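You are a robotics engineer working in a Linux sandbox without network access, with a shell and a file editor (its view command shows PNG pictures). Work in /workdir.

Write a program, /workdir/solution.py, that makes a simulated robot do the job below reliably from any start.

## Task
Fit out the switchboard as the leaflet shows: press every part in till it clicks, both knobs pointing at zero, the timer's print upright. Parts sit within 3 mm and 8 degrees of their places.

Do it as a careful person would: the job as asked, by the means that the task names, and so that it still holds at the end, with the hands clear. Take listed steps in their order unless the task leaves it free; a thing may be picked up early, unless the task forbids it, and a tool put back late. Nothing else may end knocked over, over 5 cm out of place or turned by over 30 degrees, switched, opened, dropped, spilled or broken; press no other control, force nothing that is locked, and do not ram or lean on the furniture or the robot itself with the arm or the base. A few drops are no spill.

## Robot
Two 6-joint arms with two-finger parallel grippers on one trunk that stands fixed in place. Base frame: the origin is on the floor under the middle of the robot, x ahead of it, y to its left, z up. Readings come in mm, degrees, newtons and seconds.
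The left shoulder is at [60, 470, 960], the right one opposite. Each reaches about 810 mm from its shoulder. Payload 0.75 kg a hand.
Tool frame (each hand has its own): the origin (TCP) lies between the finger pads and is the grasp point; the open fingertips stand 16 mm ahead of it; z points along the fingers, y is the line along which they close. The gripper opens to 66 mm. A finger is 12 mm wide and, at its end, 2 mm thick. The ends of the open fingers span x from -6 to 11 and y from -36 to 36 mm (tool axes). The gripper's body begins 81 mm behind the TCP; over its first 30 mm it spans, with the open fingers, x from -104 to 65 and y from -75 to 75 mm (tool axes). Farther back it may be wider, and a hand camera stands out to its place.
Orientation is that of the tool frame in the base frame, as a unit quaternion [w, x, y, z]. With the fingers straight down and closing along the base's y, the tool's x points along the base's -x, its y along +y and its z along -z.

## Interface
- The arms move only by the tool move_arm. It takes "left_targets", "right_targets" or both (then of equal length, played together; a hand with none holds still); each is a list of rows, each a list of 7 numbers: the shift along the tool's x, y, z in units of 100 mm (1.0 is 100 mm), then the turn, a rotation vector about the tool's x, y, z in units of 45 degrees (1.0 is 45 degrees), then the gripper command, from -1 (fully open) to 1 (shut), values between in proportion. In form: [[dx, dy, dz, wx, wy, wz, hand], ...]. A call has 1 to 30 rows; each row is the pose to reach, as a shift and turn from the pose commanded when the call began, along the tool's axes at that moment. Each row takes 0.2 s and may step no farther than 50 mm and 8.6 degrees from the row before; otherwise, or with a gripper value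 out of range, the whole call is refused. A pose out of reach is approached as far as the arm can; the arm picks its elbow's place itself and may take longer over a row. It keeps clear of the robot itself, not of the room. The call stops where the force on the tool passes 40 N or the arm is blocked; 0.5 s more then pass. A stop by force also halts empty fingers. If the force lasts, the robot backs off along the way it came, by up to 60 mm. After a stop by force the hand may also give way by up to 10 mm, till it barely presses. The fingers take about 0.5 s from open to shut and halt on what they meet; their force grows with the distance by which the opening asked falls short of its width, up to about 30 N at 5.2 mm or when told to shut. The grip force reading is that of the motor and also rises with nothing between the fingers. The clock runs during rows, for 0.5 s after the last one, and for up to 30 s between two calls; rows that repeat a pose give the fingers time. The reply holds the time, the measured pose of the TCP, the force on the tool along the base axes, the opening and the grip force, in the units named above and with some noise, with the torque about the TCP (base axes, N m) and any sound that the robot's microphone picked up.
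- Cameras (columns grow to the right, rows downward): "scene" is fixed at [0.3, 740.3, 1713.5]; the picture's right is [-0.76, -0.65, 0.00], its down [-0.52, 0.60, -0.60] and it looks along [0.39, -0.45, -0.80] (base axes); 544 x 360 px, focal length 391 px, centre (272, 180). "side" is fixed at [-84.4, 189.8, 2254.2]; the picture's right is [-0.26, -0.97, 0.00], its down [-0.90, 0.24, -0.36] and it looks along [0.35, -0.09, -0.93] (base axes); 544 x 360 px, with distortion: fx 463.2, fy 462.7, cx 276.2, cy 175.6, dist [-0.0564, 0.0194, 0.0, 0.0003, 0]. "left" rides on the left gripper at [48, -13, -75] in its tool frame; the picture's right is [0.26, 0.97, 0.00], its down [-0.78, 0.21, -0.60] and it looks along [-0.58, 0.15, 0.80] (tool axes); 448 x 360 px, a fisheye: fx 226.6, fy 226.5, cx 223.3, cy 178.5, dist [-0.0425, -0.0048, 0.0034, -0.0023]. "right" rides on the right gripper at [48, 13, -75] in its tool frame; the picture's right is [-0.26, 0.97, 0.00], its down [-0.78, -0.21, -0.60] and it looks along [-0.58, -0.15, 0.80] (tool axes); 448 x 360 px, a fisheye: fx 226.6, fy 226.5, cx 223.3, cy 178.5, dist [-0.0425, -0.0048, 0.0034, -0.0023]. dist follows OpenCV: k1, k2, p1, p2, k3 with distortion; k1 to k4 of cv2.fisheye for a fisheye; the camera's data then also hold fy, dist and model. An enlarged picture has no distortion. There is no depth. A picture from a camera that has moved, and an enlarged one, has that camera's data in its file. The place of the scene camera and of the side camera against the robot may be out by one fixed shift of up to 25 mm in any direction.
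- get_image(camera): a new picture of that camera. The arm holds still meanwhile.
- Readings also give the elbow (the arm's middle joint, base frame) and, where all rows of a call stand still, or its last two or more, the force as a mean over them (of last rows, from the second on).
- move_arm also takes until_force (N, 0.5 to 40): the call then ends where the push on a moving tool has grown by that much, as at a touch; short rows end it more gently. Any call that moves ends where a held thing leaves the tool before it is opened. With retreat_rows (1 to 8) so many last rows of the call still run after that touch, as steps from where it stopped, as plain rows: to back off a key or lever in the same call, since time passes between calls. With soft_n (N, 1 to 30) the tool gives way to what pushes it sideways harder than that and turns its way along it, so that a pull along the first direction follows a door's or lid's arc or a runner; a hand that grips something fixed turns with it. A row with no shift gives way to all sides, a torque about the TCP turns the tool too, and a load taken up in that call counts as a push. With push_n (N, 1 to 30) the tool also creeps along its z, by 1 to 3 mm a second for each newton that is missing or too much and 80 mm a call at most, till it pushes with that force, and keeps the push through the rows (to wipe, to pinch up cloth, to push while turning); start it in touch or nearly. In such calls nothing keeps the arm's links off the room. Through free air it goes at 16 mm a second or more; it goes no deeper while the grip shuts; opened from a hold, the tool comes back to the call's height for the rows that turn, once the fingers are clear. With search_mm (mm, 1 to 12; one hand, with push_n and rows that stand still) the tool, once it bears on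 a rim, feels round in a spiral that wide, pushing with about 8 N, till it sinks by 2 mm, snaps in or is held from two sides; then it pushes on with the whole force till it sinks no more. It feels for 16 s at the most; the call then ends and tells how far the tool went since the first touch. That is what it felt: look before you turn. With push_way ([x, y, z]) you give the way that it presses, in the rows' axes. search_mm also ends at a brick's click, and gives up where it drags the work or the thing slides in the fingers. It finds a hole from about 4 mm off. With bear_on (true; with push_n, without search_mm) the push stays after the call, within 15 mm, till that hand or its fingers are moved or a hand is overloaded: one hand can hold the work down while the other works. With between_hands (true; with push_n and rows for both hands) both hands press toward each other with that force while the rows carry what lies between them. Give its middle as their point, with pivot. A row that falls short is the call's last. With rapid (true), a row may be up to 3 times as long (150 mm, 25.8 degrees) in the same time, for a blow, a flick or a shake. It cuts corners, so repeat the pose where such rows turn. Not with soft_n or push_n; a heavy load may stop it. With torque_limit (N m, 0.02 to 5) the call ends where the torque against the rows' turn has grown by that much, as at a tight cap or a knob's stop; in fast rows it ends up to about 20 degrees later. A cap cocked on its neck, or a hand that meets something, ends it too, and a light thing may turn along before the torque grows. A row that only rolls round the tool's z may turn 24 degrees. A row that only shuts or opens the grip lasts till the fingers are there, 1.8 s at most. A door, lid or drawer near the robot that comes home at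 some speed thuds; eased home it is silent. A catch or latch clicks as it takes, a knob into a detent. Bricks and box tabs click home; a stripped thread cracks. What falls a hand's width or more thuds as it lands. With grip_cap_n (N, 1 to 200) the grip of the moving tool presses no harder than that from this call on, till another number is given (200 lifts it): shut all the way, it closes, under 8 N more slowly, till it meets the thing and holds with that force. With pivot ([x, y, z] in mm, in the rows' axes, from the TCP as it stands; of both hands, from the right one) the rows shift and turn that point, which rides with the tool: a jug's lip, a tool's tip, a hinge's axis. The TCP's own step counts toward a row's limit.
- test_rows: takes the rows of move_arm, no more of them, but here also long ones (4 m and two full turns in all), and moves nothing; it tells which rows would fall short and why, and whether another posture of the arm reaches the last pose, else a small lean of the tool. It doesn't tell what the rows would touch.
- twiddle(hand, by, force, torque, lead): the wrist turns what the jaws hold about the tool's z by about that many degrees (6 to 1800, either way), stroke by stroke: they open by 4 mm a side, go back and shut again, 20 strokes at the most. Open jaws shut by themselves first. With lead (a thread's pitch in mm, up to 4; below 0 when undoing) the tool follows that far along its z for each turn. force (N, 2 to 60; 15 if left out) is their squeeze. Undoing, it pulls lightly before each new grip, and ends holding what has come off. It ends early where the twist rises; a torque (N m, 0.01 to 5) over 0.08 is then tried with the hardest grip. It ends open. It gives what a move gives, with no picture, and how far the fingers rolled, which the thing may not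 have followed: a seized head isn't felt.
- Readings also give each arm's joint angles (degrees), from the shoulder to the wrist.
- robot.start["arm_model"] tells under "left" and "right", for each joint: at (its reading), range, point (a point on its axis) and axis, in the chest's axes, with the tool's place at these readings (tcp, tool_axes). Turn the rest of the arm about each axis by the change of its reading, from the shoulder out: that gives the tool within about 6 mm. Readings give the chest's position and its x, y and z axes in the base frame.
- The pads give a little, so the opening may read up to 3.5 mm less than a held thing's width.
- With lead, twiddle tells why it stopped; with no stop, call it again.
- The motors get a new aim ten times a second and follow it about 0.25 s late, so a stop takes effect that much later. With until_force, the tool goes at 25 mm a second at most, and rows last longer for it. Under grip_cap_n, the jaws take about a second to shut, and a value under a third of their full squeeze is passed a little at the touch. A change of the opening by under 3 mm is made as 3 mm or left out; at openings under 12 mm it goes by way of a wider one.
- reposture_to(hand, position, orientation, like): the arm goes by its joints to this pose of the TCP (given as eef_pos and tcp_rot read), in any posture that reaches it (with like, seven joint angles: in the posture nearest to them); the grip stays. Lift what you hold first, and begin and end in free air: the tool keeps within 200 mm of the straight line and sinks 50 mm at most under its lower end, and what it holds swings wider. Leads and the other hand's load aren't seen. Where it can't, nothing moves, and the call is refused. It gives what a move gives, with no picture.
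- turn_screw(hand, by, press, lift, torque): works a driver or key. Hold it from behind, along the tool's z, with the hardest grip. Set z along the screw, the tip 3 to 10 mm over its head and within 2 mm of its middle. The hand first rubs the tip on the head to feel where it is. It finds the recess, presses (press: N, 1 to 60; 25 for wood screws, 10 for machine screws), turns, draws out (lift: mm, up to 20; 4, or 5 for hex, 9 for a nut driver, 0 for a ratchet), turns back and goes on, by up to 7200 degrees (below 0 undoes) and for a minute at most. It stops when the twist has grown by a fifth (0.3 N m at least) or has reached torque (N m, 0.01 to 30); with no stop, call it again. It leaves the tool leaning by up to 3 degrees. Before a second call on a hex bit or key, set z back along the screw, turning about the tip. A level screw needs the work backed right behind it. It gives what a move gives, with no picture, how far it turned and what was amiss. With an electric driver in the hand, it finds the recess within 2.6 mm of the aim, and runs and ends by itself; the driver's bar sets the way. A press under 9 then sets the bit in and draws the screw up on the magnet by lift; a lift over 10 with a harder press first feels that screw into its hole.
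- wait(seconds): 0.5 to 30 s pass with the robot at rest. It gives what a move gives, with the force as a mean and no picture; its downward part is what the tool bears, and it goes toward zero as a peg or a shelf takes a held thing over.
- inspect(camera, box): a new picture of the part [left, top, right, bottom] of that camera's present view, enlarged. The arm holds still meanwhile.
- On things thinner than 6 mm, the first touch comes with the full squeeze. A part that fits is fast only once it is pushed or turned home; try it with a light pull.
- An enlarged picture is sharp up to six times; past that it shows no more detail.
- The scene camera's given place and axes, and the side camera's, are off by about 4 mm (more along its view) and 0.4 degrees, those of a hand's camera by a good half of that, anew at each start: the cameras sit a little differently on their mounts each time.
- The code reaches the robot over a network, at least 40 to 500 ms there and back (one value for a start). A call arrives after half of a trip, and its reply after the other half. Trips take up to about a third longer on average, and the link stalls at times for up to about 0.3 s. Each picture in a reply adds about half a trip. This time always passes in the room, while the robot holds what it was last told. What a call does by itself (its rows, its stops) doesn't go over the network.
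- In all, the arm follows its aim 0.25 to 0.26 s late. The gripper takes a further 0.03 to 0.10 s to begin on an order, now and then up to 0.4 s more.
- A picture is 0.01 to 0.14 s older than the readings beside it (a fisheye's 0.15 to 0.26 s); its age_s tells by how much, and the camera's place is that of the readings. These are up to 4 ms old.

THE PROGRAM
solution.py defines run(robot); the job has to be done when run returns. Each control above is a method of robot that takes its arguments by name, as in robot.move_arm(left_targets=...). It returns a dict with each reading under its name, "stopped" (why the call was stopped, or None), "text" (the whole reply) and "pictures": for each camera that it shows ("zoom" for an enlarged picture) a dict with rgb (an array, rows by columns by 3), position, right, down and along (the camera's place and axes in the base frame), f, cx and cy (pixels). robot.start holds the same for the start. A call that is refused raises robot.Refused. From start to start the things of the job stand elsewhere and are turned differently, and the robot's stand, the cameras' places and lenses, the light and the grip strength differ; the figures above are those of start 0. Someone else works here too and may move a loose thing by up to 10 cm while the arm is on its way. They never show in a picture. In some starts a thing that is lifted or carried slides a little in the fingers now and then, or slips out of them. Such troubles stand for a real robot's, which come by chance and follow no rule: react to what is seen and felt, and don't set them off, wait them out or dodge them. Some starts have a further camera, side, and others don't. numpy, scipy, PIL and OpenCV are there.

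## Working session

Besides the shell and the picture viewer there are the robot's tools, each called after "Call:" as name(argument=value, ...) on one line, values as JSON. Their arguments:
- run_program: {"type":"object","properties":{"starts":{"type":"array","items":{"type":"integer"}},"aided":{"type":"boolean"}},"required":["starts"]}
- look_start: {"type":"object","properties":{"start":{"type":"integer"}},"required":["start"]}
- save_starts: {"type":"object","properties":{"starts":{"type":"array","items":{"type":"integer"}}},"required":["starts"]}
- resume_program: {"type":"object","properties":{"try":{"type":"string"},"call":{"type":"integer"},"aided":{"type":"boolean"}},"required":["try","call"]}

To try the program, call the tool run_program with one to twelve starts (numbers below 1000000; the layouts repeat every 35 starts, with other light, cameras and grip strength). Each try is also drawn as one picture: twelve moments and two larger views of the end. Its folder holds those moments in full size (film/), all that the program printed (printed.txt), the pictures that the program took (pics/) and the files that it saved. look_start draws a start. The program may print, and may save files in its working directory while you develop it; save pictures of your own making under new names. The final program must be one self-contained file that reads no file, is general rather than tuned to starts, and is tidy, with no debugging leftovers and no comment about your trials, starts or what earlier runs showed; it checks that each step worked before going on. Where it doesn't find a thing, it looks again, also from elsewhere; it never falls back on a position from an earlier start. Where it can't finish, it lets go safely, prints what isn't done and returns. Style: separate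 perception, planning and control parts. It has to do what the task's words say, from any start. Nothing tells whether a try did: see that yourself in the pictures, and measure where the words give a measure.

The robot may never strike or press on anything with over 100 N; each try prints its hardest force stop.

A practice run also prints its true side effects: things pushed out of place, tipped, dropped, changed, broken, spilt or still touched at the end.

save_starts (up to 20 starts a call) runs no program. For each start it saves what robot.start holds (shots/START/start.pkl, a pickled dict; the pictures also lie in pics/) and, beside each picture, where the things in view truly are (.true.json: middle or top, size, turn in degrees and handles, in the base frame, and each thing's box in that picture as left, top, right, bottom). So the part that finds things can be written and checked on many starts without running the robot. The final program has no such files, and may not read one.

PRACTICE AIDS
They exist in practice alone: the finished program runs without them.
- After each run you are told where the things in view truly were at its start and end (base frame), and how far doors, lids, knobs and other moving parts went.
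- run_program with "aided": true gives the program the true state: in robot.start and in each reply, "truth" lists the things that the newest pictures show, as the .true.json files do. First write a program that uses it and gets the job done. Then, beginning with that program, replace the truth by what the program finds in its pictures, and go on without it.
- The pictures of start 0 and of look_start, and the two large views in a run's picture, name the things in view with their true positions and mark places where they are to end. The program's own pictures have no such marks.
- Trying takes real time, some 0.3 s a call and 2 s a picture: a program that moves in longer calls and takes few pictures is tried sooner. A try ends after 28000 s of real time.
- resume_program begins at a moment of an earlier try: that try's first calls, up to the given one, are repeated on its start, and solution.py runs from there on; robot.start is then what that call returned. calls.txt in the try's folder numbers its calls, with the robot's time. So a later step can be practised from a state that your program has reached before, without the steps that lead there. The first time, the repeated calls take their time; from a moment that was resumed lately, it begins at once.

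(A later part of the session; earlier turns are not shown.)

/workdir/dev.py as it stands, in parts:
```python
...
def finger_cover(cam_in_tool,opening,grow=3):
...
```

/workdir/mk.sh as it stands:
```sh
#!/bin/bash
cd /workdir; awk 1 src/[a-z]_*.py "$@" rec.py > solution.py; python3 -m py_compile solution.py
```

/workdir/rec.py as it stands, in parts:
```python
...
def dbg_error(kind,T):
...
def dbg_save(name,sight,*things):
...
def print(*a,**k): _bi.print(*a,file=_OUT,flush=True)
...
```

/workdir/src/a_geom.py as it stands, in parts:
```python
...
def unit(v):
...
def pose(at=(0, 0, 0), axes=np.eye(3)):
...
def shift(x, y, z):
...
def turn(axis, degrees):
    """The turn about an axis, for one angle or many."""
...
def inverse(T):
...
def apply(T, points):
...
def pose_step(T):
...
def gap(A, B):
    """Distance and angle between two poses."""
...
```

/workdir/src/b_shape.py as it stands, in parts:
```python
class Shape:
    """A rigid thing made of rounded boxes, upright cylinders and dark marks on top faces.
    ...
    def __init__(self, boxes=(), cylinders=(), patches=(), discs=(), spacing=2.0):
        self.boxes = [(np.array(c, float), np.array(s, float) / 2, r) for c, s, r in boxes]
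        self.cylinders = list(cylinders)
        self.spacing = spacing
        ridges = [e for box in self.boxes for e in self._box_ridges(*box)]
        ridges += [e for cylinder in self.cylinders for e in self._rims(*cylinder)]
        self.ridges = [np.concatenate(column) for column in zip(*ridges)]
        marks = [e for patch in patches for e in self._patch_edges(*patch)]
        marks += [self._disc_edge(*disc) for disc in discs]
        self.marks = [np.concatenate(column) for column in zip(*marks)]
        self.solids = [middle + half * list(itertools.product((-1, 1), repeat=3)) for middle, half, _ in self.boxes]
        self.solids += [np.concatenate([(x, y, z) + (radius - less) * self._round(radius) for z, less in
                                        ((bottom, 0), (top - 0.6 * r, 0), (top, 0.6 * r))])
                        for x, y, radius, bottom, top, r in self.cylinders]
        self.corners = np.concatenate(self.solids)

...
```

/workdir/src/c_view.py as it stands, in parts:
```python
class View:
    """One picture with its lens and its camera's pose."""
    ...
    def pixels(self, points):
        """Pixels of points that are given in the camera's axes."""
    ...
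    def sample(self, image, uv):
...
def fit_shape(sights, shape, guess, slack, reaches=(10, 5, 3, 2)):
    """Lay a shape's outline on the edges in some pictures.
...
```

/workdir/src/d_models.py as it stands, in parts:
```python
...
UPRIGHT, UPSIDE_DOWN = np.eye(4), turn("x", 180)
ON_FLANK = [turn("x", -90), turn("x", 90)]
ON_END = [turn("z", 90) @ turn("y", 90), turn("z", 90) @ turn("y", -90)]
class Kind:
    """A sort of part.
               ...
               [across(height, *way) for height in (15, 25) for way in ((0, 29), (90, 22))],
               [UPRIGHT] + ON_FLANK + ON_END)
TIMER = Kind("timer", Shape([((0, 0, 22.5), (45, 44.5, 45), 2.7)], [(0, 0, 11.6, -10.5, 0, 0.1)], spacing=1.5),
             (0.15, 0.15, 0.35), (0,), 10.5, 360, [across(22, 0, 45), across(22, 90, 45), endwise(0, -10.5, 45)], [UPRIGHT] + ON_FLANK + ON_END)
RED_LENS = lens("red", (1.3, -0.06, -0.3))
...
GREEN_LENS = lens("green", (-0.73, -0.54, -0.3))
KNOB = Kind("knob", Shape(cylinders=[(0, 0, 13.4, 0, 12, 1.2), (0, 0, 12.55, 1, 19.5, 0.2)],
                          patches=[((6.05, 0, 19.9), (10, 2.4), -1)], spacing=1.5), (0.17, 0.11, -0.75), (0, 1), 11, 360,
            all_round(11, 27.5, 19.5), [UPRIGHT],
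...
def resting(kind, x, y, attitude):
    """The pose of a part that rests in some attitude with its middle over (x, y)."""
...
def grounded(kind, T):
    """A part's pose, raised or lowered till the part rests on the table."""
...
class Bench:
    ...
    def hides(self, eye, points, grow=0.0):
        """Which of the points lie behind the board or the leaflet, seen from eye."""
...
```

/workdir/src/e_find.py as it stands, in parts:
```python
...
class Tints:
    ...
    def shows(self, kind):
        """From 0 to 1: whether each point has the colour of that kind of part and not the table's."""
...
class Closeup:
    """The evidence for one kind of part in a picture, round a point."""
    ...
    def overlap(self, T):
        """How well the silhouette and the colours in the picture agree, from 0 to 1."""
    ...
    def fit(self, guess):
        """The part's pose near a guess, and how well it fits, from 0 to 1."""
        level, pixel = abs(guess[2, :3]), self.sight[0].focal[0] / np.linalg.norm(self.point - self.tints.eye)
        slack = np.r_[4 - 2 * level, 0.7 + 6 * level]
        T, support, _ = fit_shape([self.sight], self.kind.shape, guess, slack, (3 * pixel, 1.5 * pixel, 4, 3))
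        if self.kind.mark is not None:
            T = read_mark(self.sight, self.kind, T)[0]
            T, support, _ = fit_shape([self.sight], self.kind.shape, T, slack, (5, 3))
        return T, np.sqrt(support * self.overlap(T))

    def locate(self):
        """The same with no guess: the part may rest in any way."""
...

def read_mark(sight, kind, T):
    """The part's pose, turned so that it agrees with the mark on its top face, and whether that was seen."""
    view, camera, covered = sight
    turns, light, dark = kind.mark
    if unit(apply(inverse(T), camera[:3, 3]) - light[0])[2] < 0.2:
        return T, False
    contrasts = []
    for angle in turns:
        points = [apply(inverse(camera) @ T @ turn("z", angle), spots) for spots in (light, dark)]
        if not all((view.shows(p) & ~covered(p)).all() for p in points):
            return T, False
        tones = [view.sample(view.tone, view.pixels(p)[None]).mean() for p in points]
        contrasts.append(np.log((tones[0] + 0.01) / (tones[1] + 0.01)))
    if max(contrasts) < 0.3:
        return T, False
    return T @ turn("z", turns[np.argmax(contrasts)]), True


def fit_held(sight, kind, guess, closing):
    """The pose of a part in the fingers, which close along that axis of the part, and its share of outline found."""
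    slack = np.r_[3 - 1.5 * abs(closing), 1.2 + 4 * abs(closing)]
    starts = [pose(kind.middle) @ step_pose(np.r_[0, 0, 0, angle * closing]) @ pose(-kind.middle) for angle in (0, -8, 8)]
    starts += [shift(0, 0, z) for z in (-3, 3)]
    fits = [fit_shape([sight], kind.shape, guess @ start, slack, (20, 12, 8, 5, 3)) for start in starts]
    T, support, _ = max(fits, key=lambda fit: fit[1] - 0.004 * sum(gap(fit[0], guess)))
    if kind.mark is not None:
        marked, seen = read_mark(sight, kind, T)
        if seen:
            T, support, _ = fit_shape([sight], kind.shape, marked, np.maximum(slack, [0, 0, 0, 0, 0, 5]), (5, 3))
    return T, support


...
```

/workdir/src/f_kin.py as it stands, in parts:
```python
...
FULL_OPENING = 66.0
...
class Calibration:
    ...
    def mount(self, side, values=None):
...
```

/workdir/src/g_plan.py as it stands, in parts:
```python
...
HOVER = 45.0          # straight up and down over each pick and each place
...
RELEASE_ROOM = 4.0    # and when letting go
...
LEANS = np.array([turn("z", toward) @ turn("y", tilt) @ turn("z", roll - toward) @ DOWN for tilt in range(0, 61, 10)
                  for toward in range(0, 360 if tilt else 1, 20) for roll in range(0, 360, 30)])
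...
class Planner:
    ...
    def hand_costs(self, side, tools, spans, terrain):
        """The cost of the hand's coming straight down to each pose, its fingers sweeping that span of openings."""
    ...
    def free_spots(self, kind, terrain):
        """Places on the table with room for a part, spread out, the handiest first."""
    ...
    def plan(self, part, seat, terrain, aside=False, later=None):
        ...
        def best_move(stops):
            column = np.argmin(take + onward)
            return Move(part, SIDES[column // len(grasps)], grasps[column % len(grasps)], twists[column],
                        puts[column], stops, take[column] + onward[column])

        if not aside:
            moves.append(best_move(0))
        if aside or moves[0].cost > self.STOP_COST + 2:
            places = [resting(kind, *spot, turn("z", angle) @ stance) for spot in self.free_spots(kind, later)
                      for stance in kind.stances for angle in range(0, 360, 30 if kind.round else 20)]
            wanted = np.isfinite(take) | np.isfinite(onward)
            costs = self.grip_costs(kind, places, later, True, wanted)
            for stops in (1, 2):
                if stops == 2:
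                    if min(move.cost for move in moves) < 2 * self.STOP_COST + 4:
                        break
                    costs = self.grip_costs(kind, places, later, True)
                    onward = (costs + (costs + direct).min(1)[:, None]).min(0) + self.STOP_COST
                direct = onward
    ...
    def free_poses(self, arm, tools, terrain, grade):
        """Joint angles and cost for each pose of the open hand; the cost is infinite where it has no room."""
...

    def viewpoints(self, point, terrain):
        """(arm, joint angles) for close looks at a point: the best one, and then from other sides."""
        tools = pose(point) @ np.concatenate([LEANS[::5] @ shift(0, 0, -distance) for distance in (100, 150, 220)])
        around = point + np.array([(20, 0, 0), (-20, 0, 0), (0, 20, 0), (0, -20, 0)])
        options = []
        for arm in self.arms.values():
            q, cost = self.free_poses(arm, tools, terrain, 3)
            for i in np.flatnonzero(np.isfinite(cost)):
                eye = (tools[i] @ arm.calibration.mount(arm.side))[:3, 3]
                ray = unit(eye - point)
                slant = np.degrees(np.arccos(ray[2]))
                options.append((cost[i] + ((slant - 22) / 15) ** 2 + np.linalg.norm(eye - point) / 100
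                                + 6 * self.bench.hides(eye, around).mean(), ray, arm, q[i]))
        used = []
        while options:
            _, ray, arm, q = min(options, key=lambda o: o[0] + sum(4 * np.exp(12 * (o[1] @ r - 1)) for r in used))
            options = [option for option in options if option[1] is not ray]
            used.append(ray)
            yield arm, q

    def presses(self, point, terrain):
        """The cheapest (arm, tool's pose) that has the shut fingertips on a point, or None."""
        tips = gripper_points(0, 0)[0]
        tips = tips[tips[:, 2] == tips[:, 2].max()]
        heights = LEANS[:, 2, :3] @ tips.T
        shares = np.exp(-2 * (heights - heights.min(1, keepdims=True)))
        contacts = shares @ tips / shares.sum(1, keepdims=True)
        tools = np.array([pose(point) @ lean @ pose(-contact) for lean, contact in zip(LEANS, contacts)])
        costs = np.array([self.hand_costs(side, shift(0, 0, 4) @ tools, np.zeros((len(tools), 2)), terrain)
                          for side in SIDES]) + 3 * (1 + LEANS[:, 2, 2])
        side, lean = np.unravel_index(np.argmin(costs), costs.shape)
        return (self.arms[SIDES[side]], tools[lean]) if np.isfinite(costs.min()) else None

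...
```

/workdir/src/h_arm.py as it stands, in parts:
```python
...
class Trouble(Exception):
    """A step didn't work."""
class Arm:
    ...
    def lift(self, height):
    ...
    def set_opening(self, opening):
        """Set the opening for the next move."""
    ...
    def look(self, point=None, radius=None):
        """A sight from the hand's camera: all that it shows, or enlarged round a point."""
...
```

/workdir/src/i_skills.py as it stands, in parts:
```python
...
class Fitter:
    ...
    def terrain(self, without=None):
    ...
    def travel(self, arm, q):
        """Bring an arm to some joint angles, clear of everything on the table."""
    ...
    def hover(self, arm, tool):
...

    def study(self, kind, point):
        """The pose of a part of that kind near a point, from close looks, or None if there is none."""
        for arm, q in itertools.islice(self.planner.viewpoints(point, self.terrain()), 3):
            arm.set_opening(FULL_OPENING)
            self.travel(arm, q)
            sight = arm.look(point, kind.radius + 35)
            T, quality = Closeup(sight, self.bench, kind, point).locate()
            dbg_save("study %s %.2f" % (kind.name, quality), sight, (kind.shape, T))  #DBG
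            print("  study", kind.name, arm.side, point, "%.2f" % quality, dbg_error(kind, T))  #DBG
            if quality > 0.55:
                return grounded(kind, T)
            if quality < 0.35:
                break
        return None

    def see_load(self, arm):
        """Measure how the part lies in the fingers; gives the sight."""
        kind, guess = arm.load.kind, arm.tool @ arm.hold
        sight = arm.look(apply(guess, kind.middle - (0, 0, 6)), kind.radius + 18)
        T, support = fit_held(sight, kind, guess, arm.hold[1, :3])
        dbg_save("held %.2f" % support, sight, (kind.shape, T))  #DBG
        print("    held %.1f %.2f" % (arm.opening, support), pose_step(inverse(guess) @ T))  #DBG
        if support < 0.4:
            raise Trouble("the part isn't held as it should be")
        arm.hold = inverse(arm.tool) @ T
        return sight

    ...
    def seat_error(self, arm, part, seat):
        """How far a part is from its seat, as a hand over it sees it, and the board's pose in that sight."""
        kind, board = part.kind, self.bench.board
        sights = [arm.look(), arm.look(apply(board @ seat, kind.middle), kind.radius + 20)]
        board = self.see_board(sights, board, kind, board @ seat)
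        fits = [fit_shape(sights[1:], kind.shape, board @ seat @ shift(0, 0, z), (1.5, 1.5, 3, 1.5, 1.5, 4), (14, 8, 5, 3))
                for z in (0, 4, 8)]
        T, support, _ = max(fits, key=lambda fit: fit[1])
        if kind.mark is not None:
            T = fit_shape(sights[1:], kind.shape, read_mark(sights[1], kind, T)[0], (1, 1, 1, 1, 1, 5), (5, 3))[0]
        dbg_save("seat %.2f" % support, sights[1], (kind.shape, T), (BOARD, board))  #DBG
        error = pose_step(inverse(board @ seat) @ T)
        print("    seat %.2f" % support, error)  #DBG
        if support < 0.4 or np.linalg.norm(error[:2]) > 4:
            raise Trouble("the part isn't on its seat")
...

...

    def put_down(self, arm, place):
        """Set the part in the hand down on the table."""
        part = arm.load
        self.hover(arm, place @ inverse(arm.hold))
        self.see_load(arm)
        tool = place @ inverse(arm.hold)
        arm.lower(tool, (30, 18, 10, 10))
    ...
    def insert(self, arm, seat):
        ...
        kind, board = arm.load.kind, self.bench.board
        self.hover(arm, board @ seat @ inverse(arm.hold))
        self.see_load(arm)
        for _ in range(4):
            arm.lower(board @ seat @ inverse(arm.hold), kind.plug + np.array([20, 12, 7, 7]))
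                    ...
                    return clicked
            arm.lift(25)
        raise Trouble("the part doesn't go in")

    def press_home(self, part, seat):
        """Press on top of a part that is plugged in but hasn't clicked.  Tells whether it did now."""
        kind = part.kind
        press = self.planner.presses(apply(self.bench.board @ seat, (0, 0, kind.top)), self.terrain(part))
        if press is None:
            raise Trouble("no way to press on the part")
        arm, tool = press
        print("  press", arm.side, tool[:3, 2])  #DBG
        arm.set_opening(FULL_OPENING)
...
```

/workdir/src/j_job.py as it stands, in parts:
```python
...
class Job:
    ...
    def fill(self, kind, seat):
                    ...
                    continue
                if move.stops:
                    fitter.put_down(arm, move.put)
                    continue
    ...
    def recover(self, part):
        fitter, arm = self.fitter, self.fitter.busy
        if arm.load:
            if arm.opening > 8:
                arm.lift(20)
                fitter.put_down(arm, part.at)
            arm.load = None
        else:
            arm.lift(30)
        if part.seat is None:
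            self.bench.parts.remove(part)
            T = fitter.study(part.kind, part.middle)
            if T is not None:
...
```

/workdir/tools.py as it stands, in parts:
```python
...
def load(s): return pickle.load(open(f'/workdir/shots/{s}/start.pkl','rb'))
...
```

View /workdir/v/a.png

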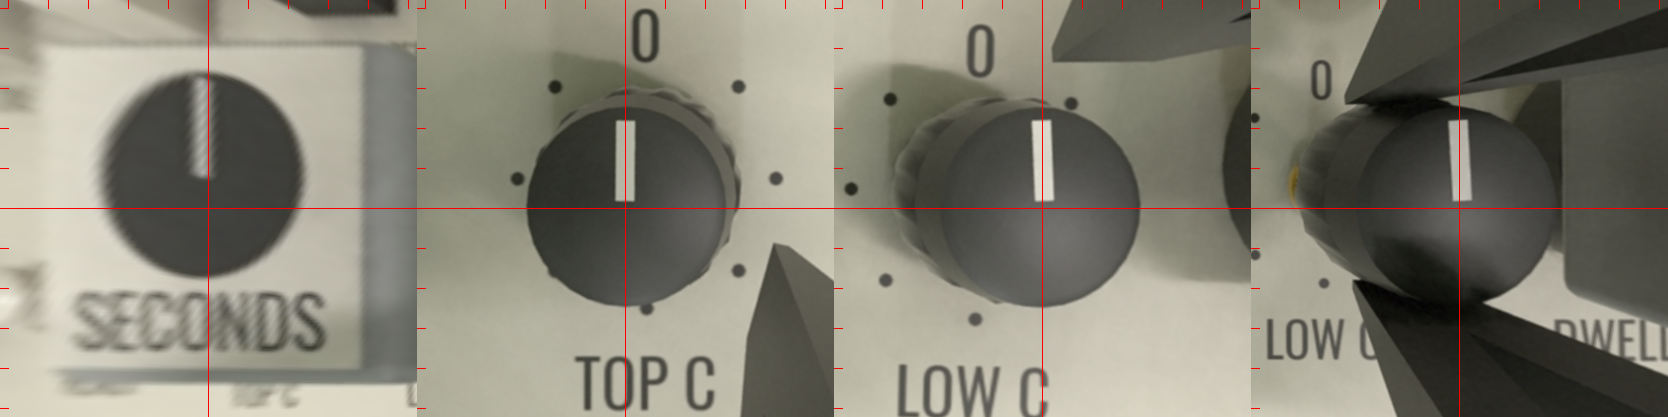

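```bash
cd /workdir && python3 - <<'EOF'
def sub(p,a,b,n=1):
    s=open(p).read(); assert a in s,(p,a); open(p,'w').write(s.replace(a,b,n))
sub('src/d_models.py','''[UPRIGHT] + ON_FLANK + ON_END)
RED_LENS''','''[UPRIGHT] + ON_FLANK + ON_END,
             (range(0, 360, 90), [(x, y, 45) for x in (-5, -3) for y in (-14, 14)],
              [(x, y, 45) for x in (12, 14) for y in (-4.5, 4.5)]))
RED_LENS''')
sub('src/d_models.py','''KNOB = Kind("knob", Shape(cylinders=[(0, 0, 13.4, 0, 12, 1.2), (0, 0, 12.55, 1, 19.5, 0.2)],
                          patches=[((6.05, 0, 19.9), (10, 2.4), -1)], spacing=1.5),''','''POINTER = [((6.05, 0, 19.9), (10, 2.4), -1)]
POINTER_SHAPE = Shape(cylinders=[(0, 0, 1, 5, 6, 0.1)], patches=POINTER, spacing=0.7)
KNOB = Kind("knob", Shape(cylinders=[(0, 0, 13.4, 0, 12, 1.2), (0, 0, 12.55, 1, 19.5, 0.2)],
                          patches=POINTER, spacing=1.5),''')
sub('src/d_models.py','''POINTER_SHAPE = Shape(cylinders=[(0, 0, 1, 5, 6, 0.1)], patches=POINTER, spacing=0.7)''','''POINTER_SHAPE = Shape(patches=POINTER, spacing=0.7)''')
sub('src/b_shape.py','''        self.corners = np.concatenate(self.solids)''','''        self.corners = np.concatenate(self.solids or [np.zeros((0, 3))])''')
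sub('src/e_find.py','''        if self.kind.mark is not None:
            T = read_mark(self.sight, self.kind, T)[0]
            T, support, _ = fit_shape([self.sight], self.kind.shape, T, slack, (5, 3))
        return T, np.sqrt(support * self.overlap(T))''','''        T, support = fit_marked(self.sight, self.kind, T, slack)
        return T, np.sqrt(support * self.overlap(T))''')
sub('src/e_find.py','''        T, support, _ = fit_shape([self.sight], self.kind.shape, guess, slack, (3 * pixel, 1.5 * pixel, 4, 3))
''','''        T = fit_shape([self.sight], self.kind.shape, guess, slack, (3 * pixel, 1.5 * pixel, 4))[0]
''')
sub('src/e_find.py','''    T, support, _ = max(fits, key=lambda fit: fit[1] - 0.004 * sum(gap(fit[0], guess)))
    if kind.mark is not None:
        marked, seen = read_mark(sight, kind, T)
        if seen:
            T, support, _ = fit_shape([sight], kind.shape, marked, np.maximum(slack, [0, 0, 0, 0, 0, 5]), (5, 3))
    return T, support
''','''    return fit_marked(sight, kind, max(fits, key=lambda fit: fit[1] - 0.004 * sum(gap(fit[0], guess)))[0], slack)
''')
s=open('src/e_find.py').read()
a=s.index('def read_mark'); b=s.index('def fit_held')
s=s[:a]+'''def read_mark(sight, kind, T):
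    """The turn about its axis that brings a part's pose in line with the mark on its top; None if that isn't seen."""
    view, camera, covered = sight
    if kind.mark is None or unit(apply(inverse(T), camera[:3, 3]) - (0, 0, kind.top))[2] < 0.2:
        return None
    turns, light, dark = kind.mark
    contrasts = []
    for angle in turns:
        points = [apply(inverse(camera) @ T @ turn("z", angle), spots) for spots in (light, dark)]
        tones = [view.sample(view.tone, view.pixels(p)[None]).mean() for p in points]
        seen = all((view.shows(p) & ~covered(p)).mean() > 0.7 for p in points)
        contrasts.append(seen * np.log((tones[0] + 0.01) / (tones[1] + 0.01)))
    return turns[np.argmax(contrasts)] if max(contrasts) > 0.6 else None


def fit_marked(sight, kind, T, slack):
    """The last step in fitting a part, which heeds its mark: the pose, and the share of outline found."""
    angle = read_mark(sight, kind, T)
    if angle is not None:
        T = T @ turn("z", angle)
        slack = np.r_[abs(turn("z", angle)[:3, :3].T) @ slack[:3], abs(turn("z", angle)[:3, :3].T) @ slack[3:]]
    if angle is not None and kind is KNOB:
        pointer = fit_shape([sight], POINTER_SHAPE, T, (1.5, 1.5, 0.1, 0.1, 0.1, 12), (8, 5, 3, 3))[0]
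        T, slack = T @ turn("z", pose_step(inverse(T) @ pointer)[5]), np.r_[slack[:5], 0.05]
    return fit_shape([sight], kind.shape, T, slack, (4, 3))[:2]


'''+s[b:]
open('src/e_find.py','w').write(s)

s=open('src/g_plan.py').read()
a=s.index('    def viewpoints'); b=s.index('    def presses')
s=s[:a]+'''    def viewpoint(self, point, terrain, eyes=(), facing=None):
        """The best (arm, joint angles) for a close look at a point.

        eyes: from where it has been looked at already; facing: the direction of a face that is to be seen.
        """
        tools = pose(point) @ np.concatenate([LEANS[::5] @ shift(0, 0, -distance) for distance in (100, 150, 220)])
        around = point + np.array([(20, 0, 0), (-20, 0, 0), (0, 20, 0), (0, -20, 0)])
        options = []
        for arm in self.arms.values():
            q, costs = self.free_poses(arm, tools, terrain, 3)
            for i in np.flatnonzero(np.isfinite(costs)):
                eye = (tools[i] @ arm.calibration.mount(arm.side))[:3, 3]
                ray = unit(eye - point)
                cost = costs[i] + ((np.degrees(np.arccos(ray[2])) - 22) / 15) ** 2 + np.linalg.norm(eye - point) / 100
                cost += 6 * self.bench.hides(eye, around).mean()
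                cost += sum(4 * np.exp(12 * (ray @ unit(other - point) - 1)) for other in eyes)
                cost += 0 if facing is None else 30 * max(0.5 - ray @ facing, 0)
                options.append((cost, arm, q[i]))
        return min(options, key=lambda option: option[0])[1:] if options else None

    def put_costs(self, arm, places, terrain):
        """The cost of bringing the part in a hand, as it lies in the fingers now, down to each place."""
        spans = np.full((len(places), 2), round(arm.opening) + 1) + (0, 2 * RELEASE_ROOM)
        return self.hand_costs(arm.side, np.array(places) @ inverse(arm.hold), np.minimum(spans, FULL_OPENING), terrain)

    def places(self, kind, stances, terrain):
        return [resting(kind, *spot, turn("z", angle) @ stance) for spot in self.free_spots(kind, terrain)
                for stance in stances for angle in range(0, 360, 30 if kind.round else 20)]

    def way_out(self, arm, terrain):
        """A place on the table for the part in a hand, or None."""
        kind = arm.load.kind
        places = self.places(kind, kind.stances + [UPSIDE_DOWN], terrain)
        costs = self.put_costs(arm, places, terrain) + [3 * (place[2, 2] < -0.5) for place in places]
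        return places[np.argmin(costs)] if np.isfinite(costs).any() else None

'''+s[b:]
s=s.replace('''            places = [resting(kind, *spot, turn("z", angle) @ stance) for spot in self.free_spots(kind, later)
                      for stance in kind.stances for angle in range(0, 360, 30 if kind.round else 20)]
''','''            places = self.places(kind, kind.stances, later)
''')
open('src/g_plan.py','w').write(s)

s=open('src/i_skills.py').read()
a=s.index('    def study'); b=s.index('    def see_load')
s=s[:a]+'''    def study(self, kind, point):
        """The pose of a part of that kind near a point, from close looks, or None if there is none."""
        found, facing, eyes = None, None, []
        for _ in range(3):
            viewpoint = self.planner.viewpoint(point, self.terrain(), eyes, facing)
            if viewpoint is None:
                break
            arm, q = viewpoint
            arm.set_opening(FULL_OPENING)
            self.travel(arm, q)
            sight = arm.look(point, kind.radius + 35)
            eyes.append(sight[1][:3, 3])
            T, quality = Closeup(sight, self.bench, kind, point).locate()
            dbg_save("study %s %.2f" % (kind.name, quality), sight, (kind.shape, T))  #DBG
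            print("  study", kind.name, arm.side, point, "%.2f" % quality, dbg_error(kind, T), read_mark(sight, kind, T))  #DBG
            if quality > 0.55:
                found, facing, point = grounded(kind, T), T[:3, 2], apply(grounded(kind, T), kind.middle)
                if kind.mark is None or read_mark(sight, kind, T) is not None:
                    break
            elif quality < 0.35 and found is None:
                break
        return found

'''+s[b:]
s=s.replace('''        T, support, _ = max(fits, key=lambda fit: fit[1])
        if kind.mark is not None:
            T = fit_shape(sights[1:], kind.shape, read_mark(sights[1], kind, T)[0], (1, 1, 1, 1, 1, 5), (5, 3))[0]
''','''        T, support = fit_marked(sights[1], kind, max(fits, key=lambda fit: fit[1])[0], np.ones(6))
''')
s=s.replace('''    def put_down(self, arm, place):
        """Set the part in the hand down on the table."""
        part = arm.load
        self.hover(arm, place @ inverse(arm.hold))
        self.see_load(arm)
''','''    def carry(self, arm, place, grasp):
        """Bring the part in the hand over a place, if there is room for the hand there as it now holds the part."""
        for _ in range(2):
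            distance, angle = gap(inverse(arm.hold), grasp.tool)
            if distance > 3.5 or angle > 5:
                print("    off plan %.1f %.1f" % (distance, angle))  #DBG
                if np.isinf(self.planner.put_costs(arm, [shift(0, 0, 1.5) @ place], self.terrain(arm.load))[0]):
                    raise Trouble("the part lies wrongly in the fingers")
            if gap(arm.tool @ arm.hold, shift(0, 0, HOVER) @ place)[0] < 20 and _:
                break
            self.hover(arm, place @ inverse(arm.hold))
            self.see_load(arm)

    def put_down(self, arm, place):
        """Set the part in the hand down on the table, from over that place."""
        part = arm.load
''')
s=s.replace('''        self.hover(arm, board @ seat @ inverse(arm.hold))
        self.see_load(arm)
        for _ in range(4):''','''        for _ in range(4):''')
open('src/i_skills.py','w').write(s)
sub('src/j_job.py','''                if move.stops:
''','''                fitter.carry(arm, move.put, move.grasp)
                if move.stops:
''')
sub('src/j_job.py','''        if arm.load:
            if arm.opening > 8:
                arm.lift(20)
                fitter.put_down(arm, part.at)
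            arm.load = None
        else:
            arm.lift(30)
        if part.seat is None:
            self.bench.parts.remove(part)
            T = fitter.study(part.kind, part.middle)''','''        arm.lift(25)
        if arm.load:
            part.at = arm.tool @ arm.hold
            if arm.opening > 8:
                place = self.planner.way_out(arm, fitter.terrain(part))
                fitter.hover(arm, place @ inverse(arm.hold))
                fitter.put_down(arm, place)
            arm.load = None
        if part.seat is None:
            self.bench.parts.remove(part)
            T = fitter.study(part.kind, apply(grounded(part.kind, part.at), part.kind.middle))''')
EOF
cat > t31.py <<'EOF'
from dev import *
D=pickle.load(open('runs/019_start0/D.pkl','rb'))
for d in D:
    if d['n'] in (2,7,10,46,47,49,50,66,67,68,69,70,71,72,73,74,75):
        k=TIMER if d['n'] in(2,46,47,49,50) else KNOB; s=View(d['pic']),d['cam'],finger_cover(d['mount'],d['opening'])
        T=d['T'][0]@turn('z',90); T2,su=fit_marked(s,k,T,np.ones(6)*2)
        print(d['n'],d['name'],read_mark(s,k,T),'%.2f'%su,pose_step(inverse(d['T'][0])@T2))
EOF
python3 t31.py; ./mk.sh
```

```text
2 study timer 0.86 270 0.90 [ 0.04  0.14 -0.05  0.2  -0.04  0.08]
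7 study knob 0.81 273 0.76 [ 0.02  0.23  0.04  0.97 -0.07  1.65]
10 study knob 0.76 276 0.69 [ 0.07  0.13  0.01  0.8  -0.26  2.12]
46 pick 0.85 None 0.76 [ 0.06 -0.3   0.19  0.52 -0.39 89.3 ]
47 held 0.84 None 0.86 [ 0.   -0.1   0.13  0.   -0.08 89.63]
49 held 0.84 None 0.87 [-0.03  0.02  0.09  0.08 -0.12 89.88]
50 seat 0.77 270 0.79 [ 0.14  0.14 -0.01  0.45 -0.15 -0.26]
66 pick 0.80 273 0.77 [ 0.06 -0.06 -0.05 -0.33 -0.22 -0.69]
67 held 0.81 276 0.85 [-0.03  0.12 -0.27 -0.24 -0.22 -1.23]
68 held 0.85 264 0.86 [ 0.   -0.08 -0.09 -0.51 -0.11 -0.67]
69 held 0.82 264 0.83 [ 0.   -0.05 -0.09 -0.48 -0.12 -0.77]
70 seat 0.75 264 0.75 [ 0.07 -0.03 -0.05 -0.19 -0.25 -0.55]
71 pick 0.79 273 0.70 [ 0.02 -0.03 -0.02  0.15 -0.09  1.26]
72 held 0.63 276 0.73 [ 0.27  0.04 -0.01  0.32 -0.77  0.88]
73 held 0.67 264 0.83 [ 0.37 -0.33 -0.68  1.19 -1.31  3.02]
74 held 0.61 267 0.78 [ 0.16 -0.04 -0.4   1.6  -0.7   3.02]
75 seat 0.65 267 0.67 [ 0.2   0.11 -0.12  1.05 -0.71  2.17]
```

Call:
run_program(starts=[37,38,39,40,41,44,45,49], aided=true)

```text
start 37: the program ran to its end; ended at 455 s after 256 calls; force stops 0; side effects: board relay1 is still touched; board relay1 does not stay where it was left; picture: runs/020_start37/film.png
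truly, at the start (base frame, mm): porcelain fuse middle [305.0, 49.0, 752.0], turned -54.0 degrees; porcelain fuse middle [522.0, 408.0, 752.0], turned -51.0 degrees; small fuse middle [627.0, 224.0, 750.0], turned -170.0 degrees; relay middle [578.0, -331.0, 751.0], turned -21.0 degrees; relay middle [286.0, -85.0, 751.0], turned -9.0 degrees; timer middle [407.0, -251.0, 762.0], turned -55.0 degrees; red lamp lens middle [416.0, 399.0, 750.0], turned 66.0 degrees; yellow lamp lens middle [290.0, 173.0, 750.0], turned -109.0 degrees; green lamp lens middle [409.0, 309.0, 750.0], turned -47.0 degrees; heat knob middle [549.0, -186.0, 750.0], turned 0.0 degrees; heat knob middle [540.0, -244.0, 750.0], turned -146.0 degrees; switchboard leaflet middle [747.0, -36.0, 873.0], turned -94.0 degrees
truly, at the end (base frame, mm): porcelain fuse middle [510.0, 120.0, 802.0], turned 90.0 degrees; porcelain fuse middle [510.0, 180.0, 803.0], turned 90.0 degrees; small fuse middle [510.0, 60.0, 803.0], turned -90.0 degrees; relay middle [578.0, -331.0, 751.0], turned -21.0 degrees; relay middle [504.0, -1.0, 1088.0], turned -89.0 degrees; timer middle [407.0, -251.0, 762.0], turned -55.0 degrees; red lamp lens middle [416.0, 399.0, 750.0], turned 66.0 degrees; yellow lamp lens middle [290.0, 173.0, 750.0], turned -109.0 degrees; green lamp lens middle [409.0, 309.0, 750.0], turned -47.0 degrees; heat knob middle [549.0, -186.0, 750.0], turned 0.0 degrees; heat knob middle [540.0, -244.0, 750.0], turned -146.0 degrees; switchboard leaflet middle [747.0, -36.0, 873.0], turned -94.0 degrees
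CRASH ^^^^^^^^^^^^^^^^^^^^^^^^^^^^^^^^^^^^^^^^^^^^^^^^^^^^^^^^^^^^^^^^^^^^^^^^^^^^^^^
               for share in (0.1, 0.3, 0.6, 1, 1)], 20)
               ^^^^^^^^^^^^^^^^^^^^^^^^^^^^^^^^^^^^^^^^
  File "solution.py", line 1321, in play
    raise Trouble("out of reach")
<run_path>.Trouble: out of reach

start 38: the program ran to its end; ended at 1685 s after 891 calls; force stops 0; side effects: none; picture: runs/020_start38/film.png
truly, at the start (base frame, mm): porcelain fuse middle [657.0, 327.0, 752.0], turned -161.0 degrees; porcelain fuse middle [382.0, 146.0, 752.0], turned -157.0 degrees; small fuse middle [498.0, 258.0, 750.0], turned 144.0 degrees; relay middle [304.0, -151.0, 751.0], turned 161.0 degrees; relay middle [327.0, -316.0, 751.0], turned -138.0 degrees; timer middle [388.0, -402.0, 762.0], turned -140.0 degrees; red lamp lens middle [558.0, 224.0, 750.0], turned 97.0 degrees; yellow lamp lens middle [369.0, 318.0, 750.0], turned 30.0 degrees; green lamp lens middle [539.0, 175.0, 750.0], turned -61.0 degrees; heat knob middle [400.0, -328.0, 750.0], turned -140.0 degrees; heat knob middle [543.0, -302.0, 750.0], turned -142.0 degrees; switchboard leaflet middle [726.0, 53.0, 873.0], turned -89.0 degrees
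truly, at the end (base frame, mm): porcelain fuse middle [510.0, 20.0, 803.0], turned 90.0 degrees; porcelain fuse middle [510.0, 81.0, 802.0], turned 90.0 degrees; small fuse middle [510.0, -40.0, 802.0], turned -90.0 degrees; relay middle [510.0, -95.0, 808.0], turned -90.0 degrees; relay middle [510.0, -144.0, 809.0], turned -90.0 degrees; timer middle [360.0, -168.0, 808.0], turned -133.0 degrees; red lamp lens middle [405.0, 80.0, 795.0], turned 95.0 degrees; yellow lamp lens middle [405.0, 32.0, 795.0], turned -135.0 degrees; green lamp lens middle [405.0, -16.0, 795.0], turned -91.0 degrees; heat knob middle [405.0, -67.0, 793.0], turned -89.0 degrees; heat knob middle [405.0, -123.0, 793.0], turned -90.0 degrees
truly, parts that move: light switch rocker turns from -7 (shut) to 7 (open) degrees: 7 at the start, 7 to 7 on the way, 7 at the end

start 39: the program ran to its end; ended at 1132 s after 691 calls; force stops 0; side effects: none; picture: runs/020_start39/film.png
truly, at the start (base frame, mm): porcelain fuse middle [342.0, 362.0, 752.0], turned -71.0 degrees; porcelain fuse middle [295.0, 202.0, 752.0], turned 133.0 degrees; small fuse middle [577.0, 261.0, 750.0], turned 160.0 degrees; relay middle [352.0, -176.0, 751.0], turned -146.0 degrees; relay middle [416.0, -195.0, 751.0], turned 104.0 degrees; timer middle [352.0, -303.0, 762.0], turned 87.0 degrees; red lamp lens middle [334.0, 290.0, 750.0], turned 92.0 degrees; yellow lamp lens middle [631.0, 343.0, 750.0], turned 18.0 degrees; green lamp lens middle [498.0, 431.0, 750.0], turned 147.0 degrees; heat knob middle [577.0, -176.0, 750.0], turned -22.0 degrees; heat knob middle [493.0, -192.0, 750.0], turned -32.0 degrees; switchboard leaflet middle [760.0, 31.0, 873.0], turned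 -94.0 degrees
truly, at the end (base frame, mm):

start 40: the program ran to its end; ended at 1028 s after 538 calls; force stops 0; side effects: none; picture: runs/020_start40/film.png
truly, at the start (base frame, mm): porcelain fuse middle [348.0, 29.0, 752.0], turned -87.0 degrees; porcelain fuse middle [391.0, 221.0, 752.0], turned -52.0 degrees; small fuse middle [538.0, 253.0, 750.0], turned 120.0 degrees; relay middle [670.0, -318.0, 751.0], turned 50.0 degrees; relay middle [479.0, -352.0, 751.0], turned 170.0 degrees; timer middle [367.0, -369.0, 762.0], turned -63.0 degrees; red lamp lens middle [658.0, 353.0, 750.0], turned 46.0 degrees; yellow lamp lens middle [714.0, 368.0, 750.0], turned 75.0 degrees; green lamp lens middle [594.0, 336.0, 750.0], turned -62.0 degrees; heat knob middle [536.0, -264.0, 750.0], turned 57.0 degrees; heat knob middle [643.0, -413.0, 750.0], turned -20.0 degrees
truly, at the end (base frame, mm): porcelain fuse middle [560.0, 70.0, 802.0], turned 90.0 degrees; porcelain fuse middle [560.0, 130.0, 802.0], turned 89.0 degrees; small fuse middle [560.0, 10.0, 802.0], turned -91.0 degrees; relay middle [560.0, -95.0, 808.0], turned -90.0 degrees; relay middle [560.0, -45.0, 808.0], turned 90.0 degrees; timer middle [460.0, -130.0, 811.0], turned -91.0 degrees; red lamp lens middle [455.0, 130.0, 795.0], turned -29.0 degrees; yellow lamp lens middle [455.0, 82.0, 795.0], turned 0.0 degrees; green lamp lens middle [455.0, 34.0, 795.0], turned -92.0 degrees; heat knob middle [455.0, -17.0, 793.0], turned -90.0 degrees; heat knob middle [455.0, -73.0, 793.0], turned -90.0 degrees

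start 41: the program ran to its end; ended at 596 s after 325 calls; force stops 0; side effects: board relay0 is still touched; picture: runs/020_start41/film.png
truly, at the start (base frame, mm): porcelain fuse middle [486.0, 209.0, 752.0], turned 49.0 degrees; porcelain fuse middle [446.0, 309.0, 752.0], turned -119.0 degrees; small fuse middle [322.0, 283.0, 750.0], turned 58.0 degrees; relay middle [609.0, -455.0, 751.0], turned 0.0 degrees; relay middle [454.0, -319.0, 751.0], turned 87.0 degrees; timer middle [324.0, -313.0, 762.0], turned 53.0 degrees; red lamp lens middle [417.0, 233.0, 750.0], turned -155.0 degrees; yellow lamp lens middle [703.0, 133.0, 750.0], turned 166.0 degrees; green lamp lens middle [585.0, 355.0, 750.0], turned 51.0 degrees; heat knob middle [547.0, -285.0, 750.0], turned 179.0 degrees; heat knob middle [436.0, -405.0, 750.0], turned -107.0 degrees; switchboard leaflet middle [718.0, -139.0, 873.0], turned -80.0 degrees
truly, at the end (base frame, mm): porcelain fuse middle [510.0, 20.0, 803.0], turned 90.0 degrees; porcelain fuse middle [510.0, 80.0, 802.0], turned 90.0 degrees; small fuse middle [510.0, -40.0, 803.0], turned 89.0 degrees; relay middle [512.0, -146.0, 1105.0], turned -89.0 degrees; relay middle [510.0, -95.0, 808.0], turned -90.0 degrees; timer middle [324.0, -313.0, 762.0], turned 53.0 degrees; red lamp lens middle [417.0, 233.0, 750.0], turned -155.0 degrees; yellow lamp lens middle [703.0, 133.0, 750.0], turned 166.0 degrees; green lamp lens middle [585.0, 355.0, 750.0], turned 51.0 degrees; heat knob middle [547.0, -285.0, 750.0], turned 179.0 degrees; heat knob middle [436.0, -405.0, 750.0], turned -107.0 degrees; switchboard leaflet middle [718.0, -139.0, 873.0], turned -80.0 degrees
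truly, parts that move: light switch rocker turns from -7 (shut) to 7 (open) degrees: 7 at the start, 7 to 7 on the way, 7 at the end
CRASH ^^^^^^^^^^^^^^^^^^^^^^^^^^^^^^^^^^^^^^^^^^^^^^^^^^^^^^^^^^^^^^^^^^^^^^^^^^^^^^^
               for share in (0.1, 0.3, 0.6, 1, 1)], 20)
               ^^^^^^^^^^^^^^^^^^^^^^^^^^^^^^^^^^^^^^^^
  File "solution.py", line 1321, in play
    raise Trouble("out of reach")
<run_path>.Trouble: out of reach

start 44: the program ran to its end; ended at 1098 s after 628 calls; force stops 0; side effects: none; picture: runs/020_start44/film.png
truly, at the start (base frame, mm): porcelain fuse middle [485.0, 220.0, 752.0], turned -60.0 degrees; porcelain fuse middle [455.0, 324.0, 752.0], turned -164.0 degrees; small fuse middle [641.0, 325.0, 750.0], turned -139.0 degrees; relay middle [527.0, -260.0, 751.0], turned -8.0 degrees; relay middle [426.0, -230.0, 751.0], turned 5.0 degrees; timer middle [508.0, -350.0, 762.0], turned 18.0 degrees; red lamp lens middle [628.0, 191.0, 750.0], turned -140.0 degrees; yellow lamp lens middle [351.0, 216.0, 750.0], turned 123.0 degrees; green lamp lens middle [351.0, 117.0, 750.0], turned -152.0 degrees; heat knob middle [552.0, -207.0, 750.0], turned 146.0 degrees; heat knob middle [618.0, -280.0, 750.0], turned -176.0 degrees
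truly, at the end (base frame, mm): porcelain fuse middle [560.0, 71.0, 803.0], turned 90.0 degrees; porcelain fuse middle [560.0, 130.0, 802.0], turned 90.0 degrees; small fuse middle [560.0, 10.0, 802.0], turned -90.0 degrees; relay middle [560.0, -95.0, 808.0], turned -90.0 degrees; relay middle [560.0, -45.0, 808.0], turned -91.0 degrees; timer middle [460.0, -130.0, 811.0], turned -90.0 degrees; red lamp lens middle [455.0, 130.0, 795.0], turned 176.0 degrees; yellow lamp lens middle [455.0, 82.0, 796.0], turned 2.0 degrees; green lamp lens middle [455.0, 34.0, 796.0], turned 103.0 degrees; heat knob middle [455.0, -73.0, 793.0], turned -91.0 degrees; heat knob middle [455.0, -17.0, 793.0], turned -90.0 degrees

start 45: the program ran to its end; ended at 311 s after 188 calls; force stops 1, the hardest at 46 N; side effects: none; picture: runs/020_start45/film.png
truly, at the start (base frame, mm): porcelain fuse middle [397.0, 117.0, 752.0], turned 18.0 degrees; porcelain fuse middle [470.0, 244.0, 752.0], turned -103.0 degrees; small fuse middle [548.0, 88.0, 750.0], turned -5.0 degrees; relay middle [526.0, -354.0, 751.0], turned -5.0 degrees; relay middle [410.0, -490.0, 751.0], turned -12.0 degrees; timer middle [537.0, -440.0, 762.0], turned -119.0 degrees; red lamp lens middle [596.0, 281.0, 750.0], turned -166.0 degrees; yellow lamp lens middle [545.0, 193.0, 750.0], turned 36.0 degrees; green lamp lens middle [350.0, -81.0, 750.0], turned 159.0 degrees; heat knob middle [601.0, -356.0, 750.0], turned 127.0 degrees; heat knob middle [621.0, -479.0, 750.0], turned 86.0 degrees
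truly, at the end (base frame, mm): porcelain fuse middle [347.0, 0.0, 753.0], turned 170.0 degrees; porcelain fuse middle [560.0, 30.0, 802.0], turned 90.0 degrees; small fuse middle [548.0, 88.0, 750.0], turned -5.0 degrees; relay middle [526.0, -354.0, 751.0], turned -5.0 degrees; relay middle [410.0, -490.0, 751.0], turned -12.0 degrees; timer middle [537.0, -440.0, 762.0], turned -119.0 degrees; red lamp lens middle [596.0, 281.0, 750.0], turned -166.0 degrees; yellow lamp lens middle [545.0, 193.0, 750.0], turned 36.0 degrees; green lamp lens middle [350.0, -81.0, 750.0], turned 159.0 degrees; heat knob middle [601.0, -356.0, 750.0], turned 127.0 degrees; heat knob middle [621.0, -479.0, 750.0], turned 86.0 degrees; switchboard leaflet middle [747.0, -12.0, 873.0], turned -95.0 degrees
CRASH 
    ~~~~~~~~~^^^^^^
  File "solution.py", line 1316, in send
    raise Trouble("stopped " + reply["stopped"])
<run_path>.Trouble: stopped stopped in row 4 (right hand): the force on the tool passed its limit at 46 N (the readings are from after the stop); the commanded pose is now the measured one

start 49: the program ran to its end; ended at 1165 s after 692 calls; force stops 1, the hardest at 46 N; side effects: none; picture: runs/020_start49/film.png
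truly, at the start (base frame, mm): porcelain fuse middle [411.0, -94.0, 752.0], turned 26.0 degrees; porcelain fuse middle [400.0, 97.0, 752.0], turned 169.0 degrees; small fuse middle [655.0, 150.0, 750.0], turned 30.0 degrees; relay middle [438.0, -330.0, 751.0], turned 51.0 degrees; relay middle [530.0, -303.0, 753.0], turned -139.0 degrees; timer middle [492.0, -446.0, 762.0], turned -170.0 degrees; red lamp lens middle [468.0, 164.0, 750.0], turned 48.0 degrees; yellow lamp lens middle [444.0, 247.0, 750.0], turned 161.0 degrees; green lamp lens middle [412.0, 16.0, 750.0], turned 33.0 degrees; heat knob middle [659.0, -424.0, 750.0], turned 91.0 degrees; heat knob middle [632.0, -349.0, 750.0], turned -1.0 degrees
truly, at the end (base frame, mm): porcelain fuse middle [610.0, -30.0, 803.0], turned 90.0 degrees; porcelain fuse middle [610.0, 30.0, 803.0], turned -90.0 degrees; small fuse middle [610.0, -90.0, 802.0], turned -90.0 degrees; relay middle [610.0, -145.0, 808.0], turned -90.0 degrees; relay middle [610.0, -195.0, 808.0], turned -89.0 degrees; timer middle [510.0, -230.0, 811.0], turned -89.0 degrees; red lamp lens middle [505.0, 30.0, 795.0], turned 130.0 degrees; yellow lamp lens middle [505.0, -18.0, 795.0], turned 57.0 degrees; green lamp lens middle [505.0, -66.0, 795.0], turned 26.0 degrees; heat knob middle [505.0, -173.0, 793.0], turned -91.0 degrees; heat knob middle [505.0, -117.0, 793.0], turned -89.0 degrees
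```

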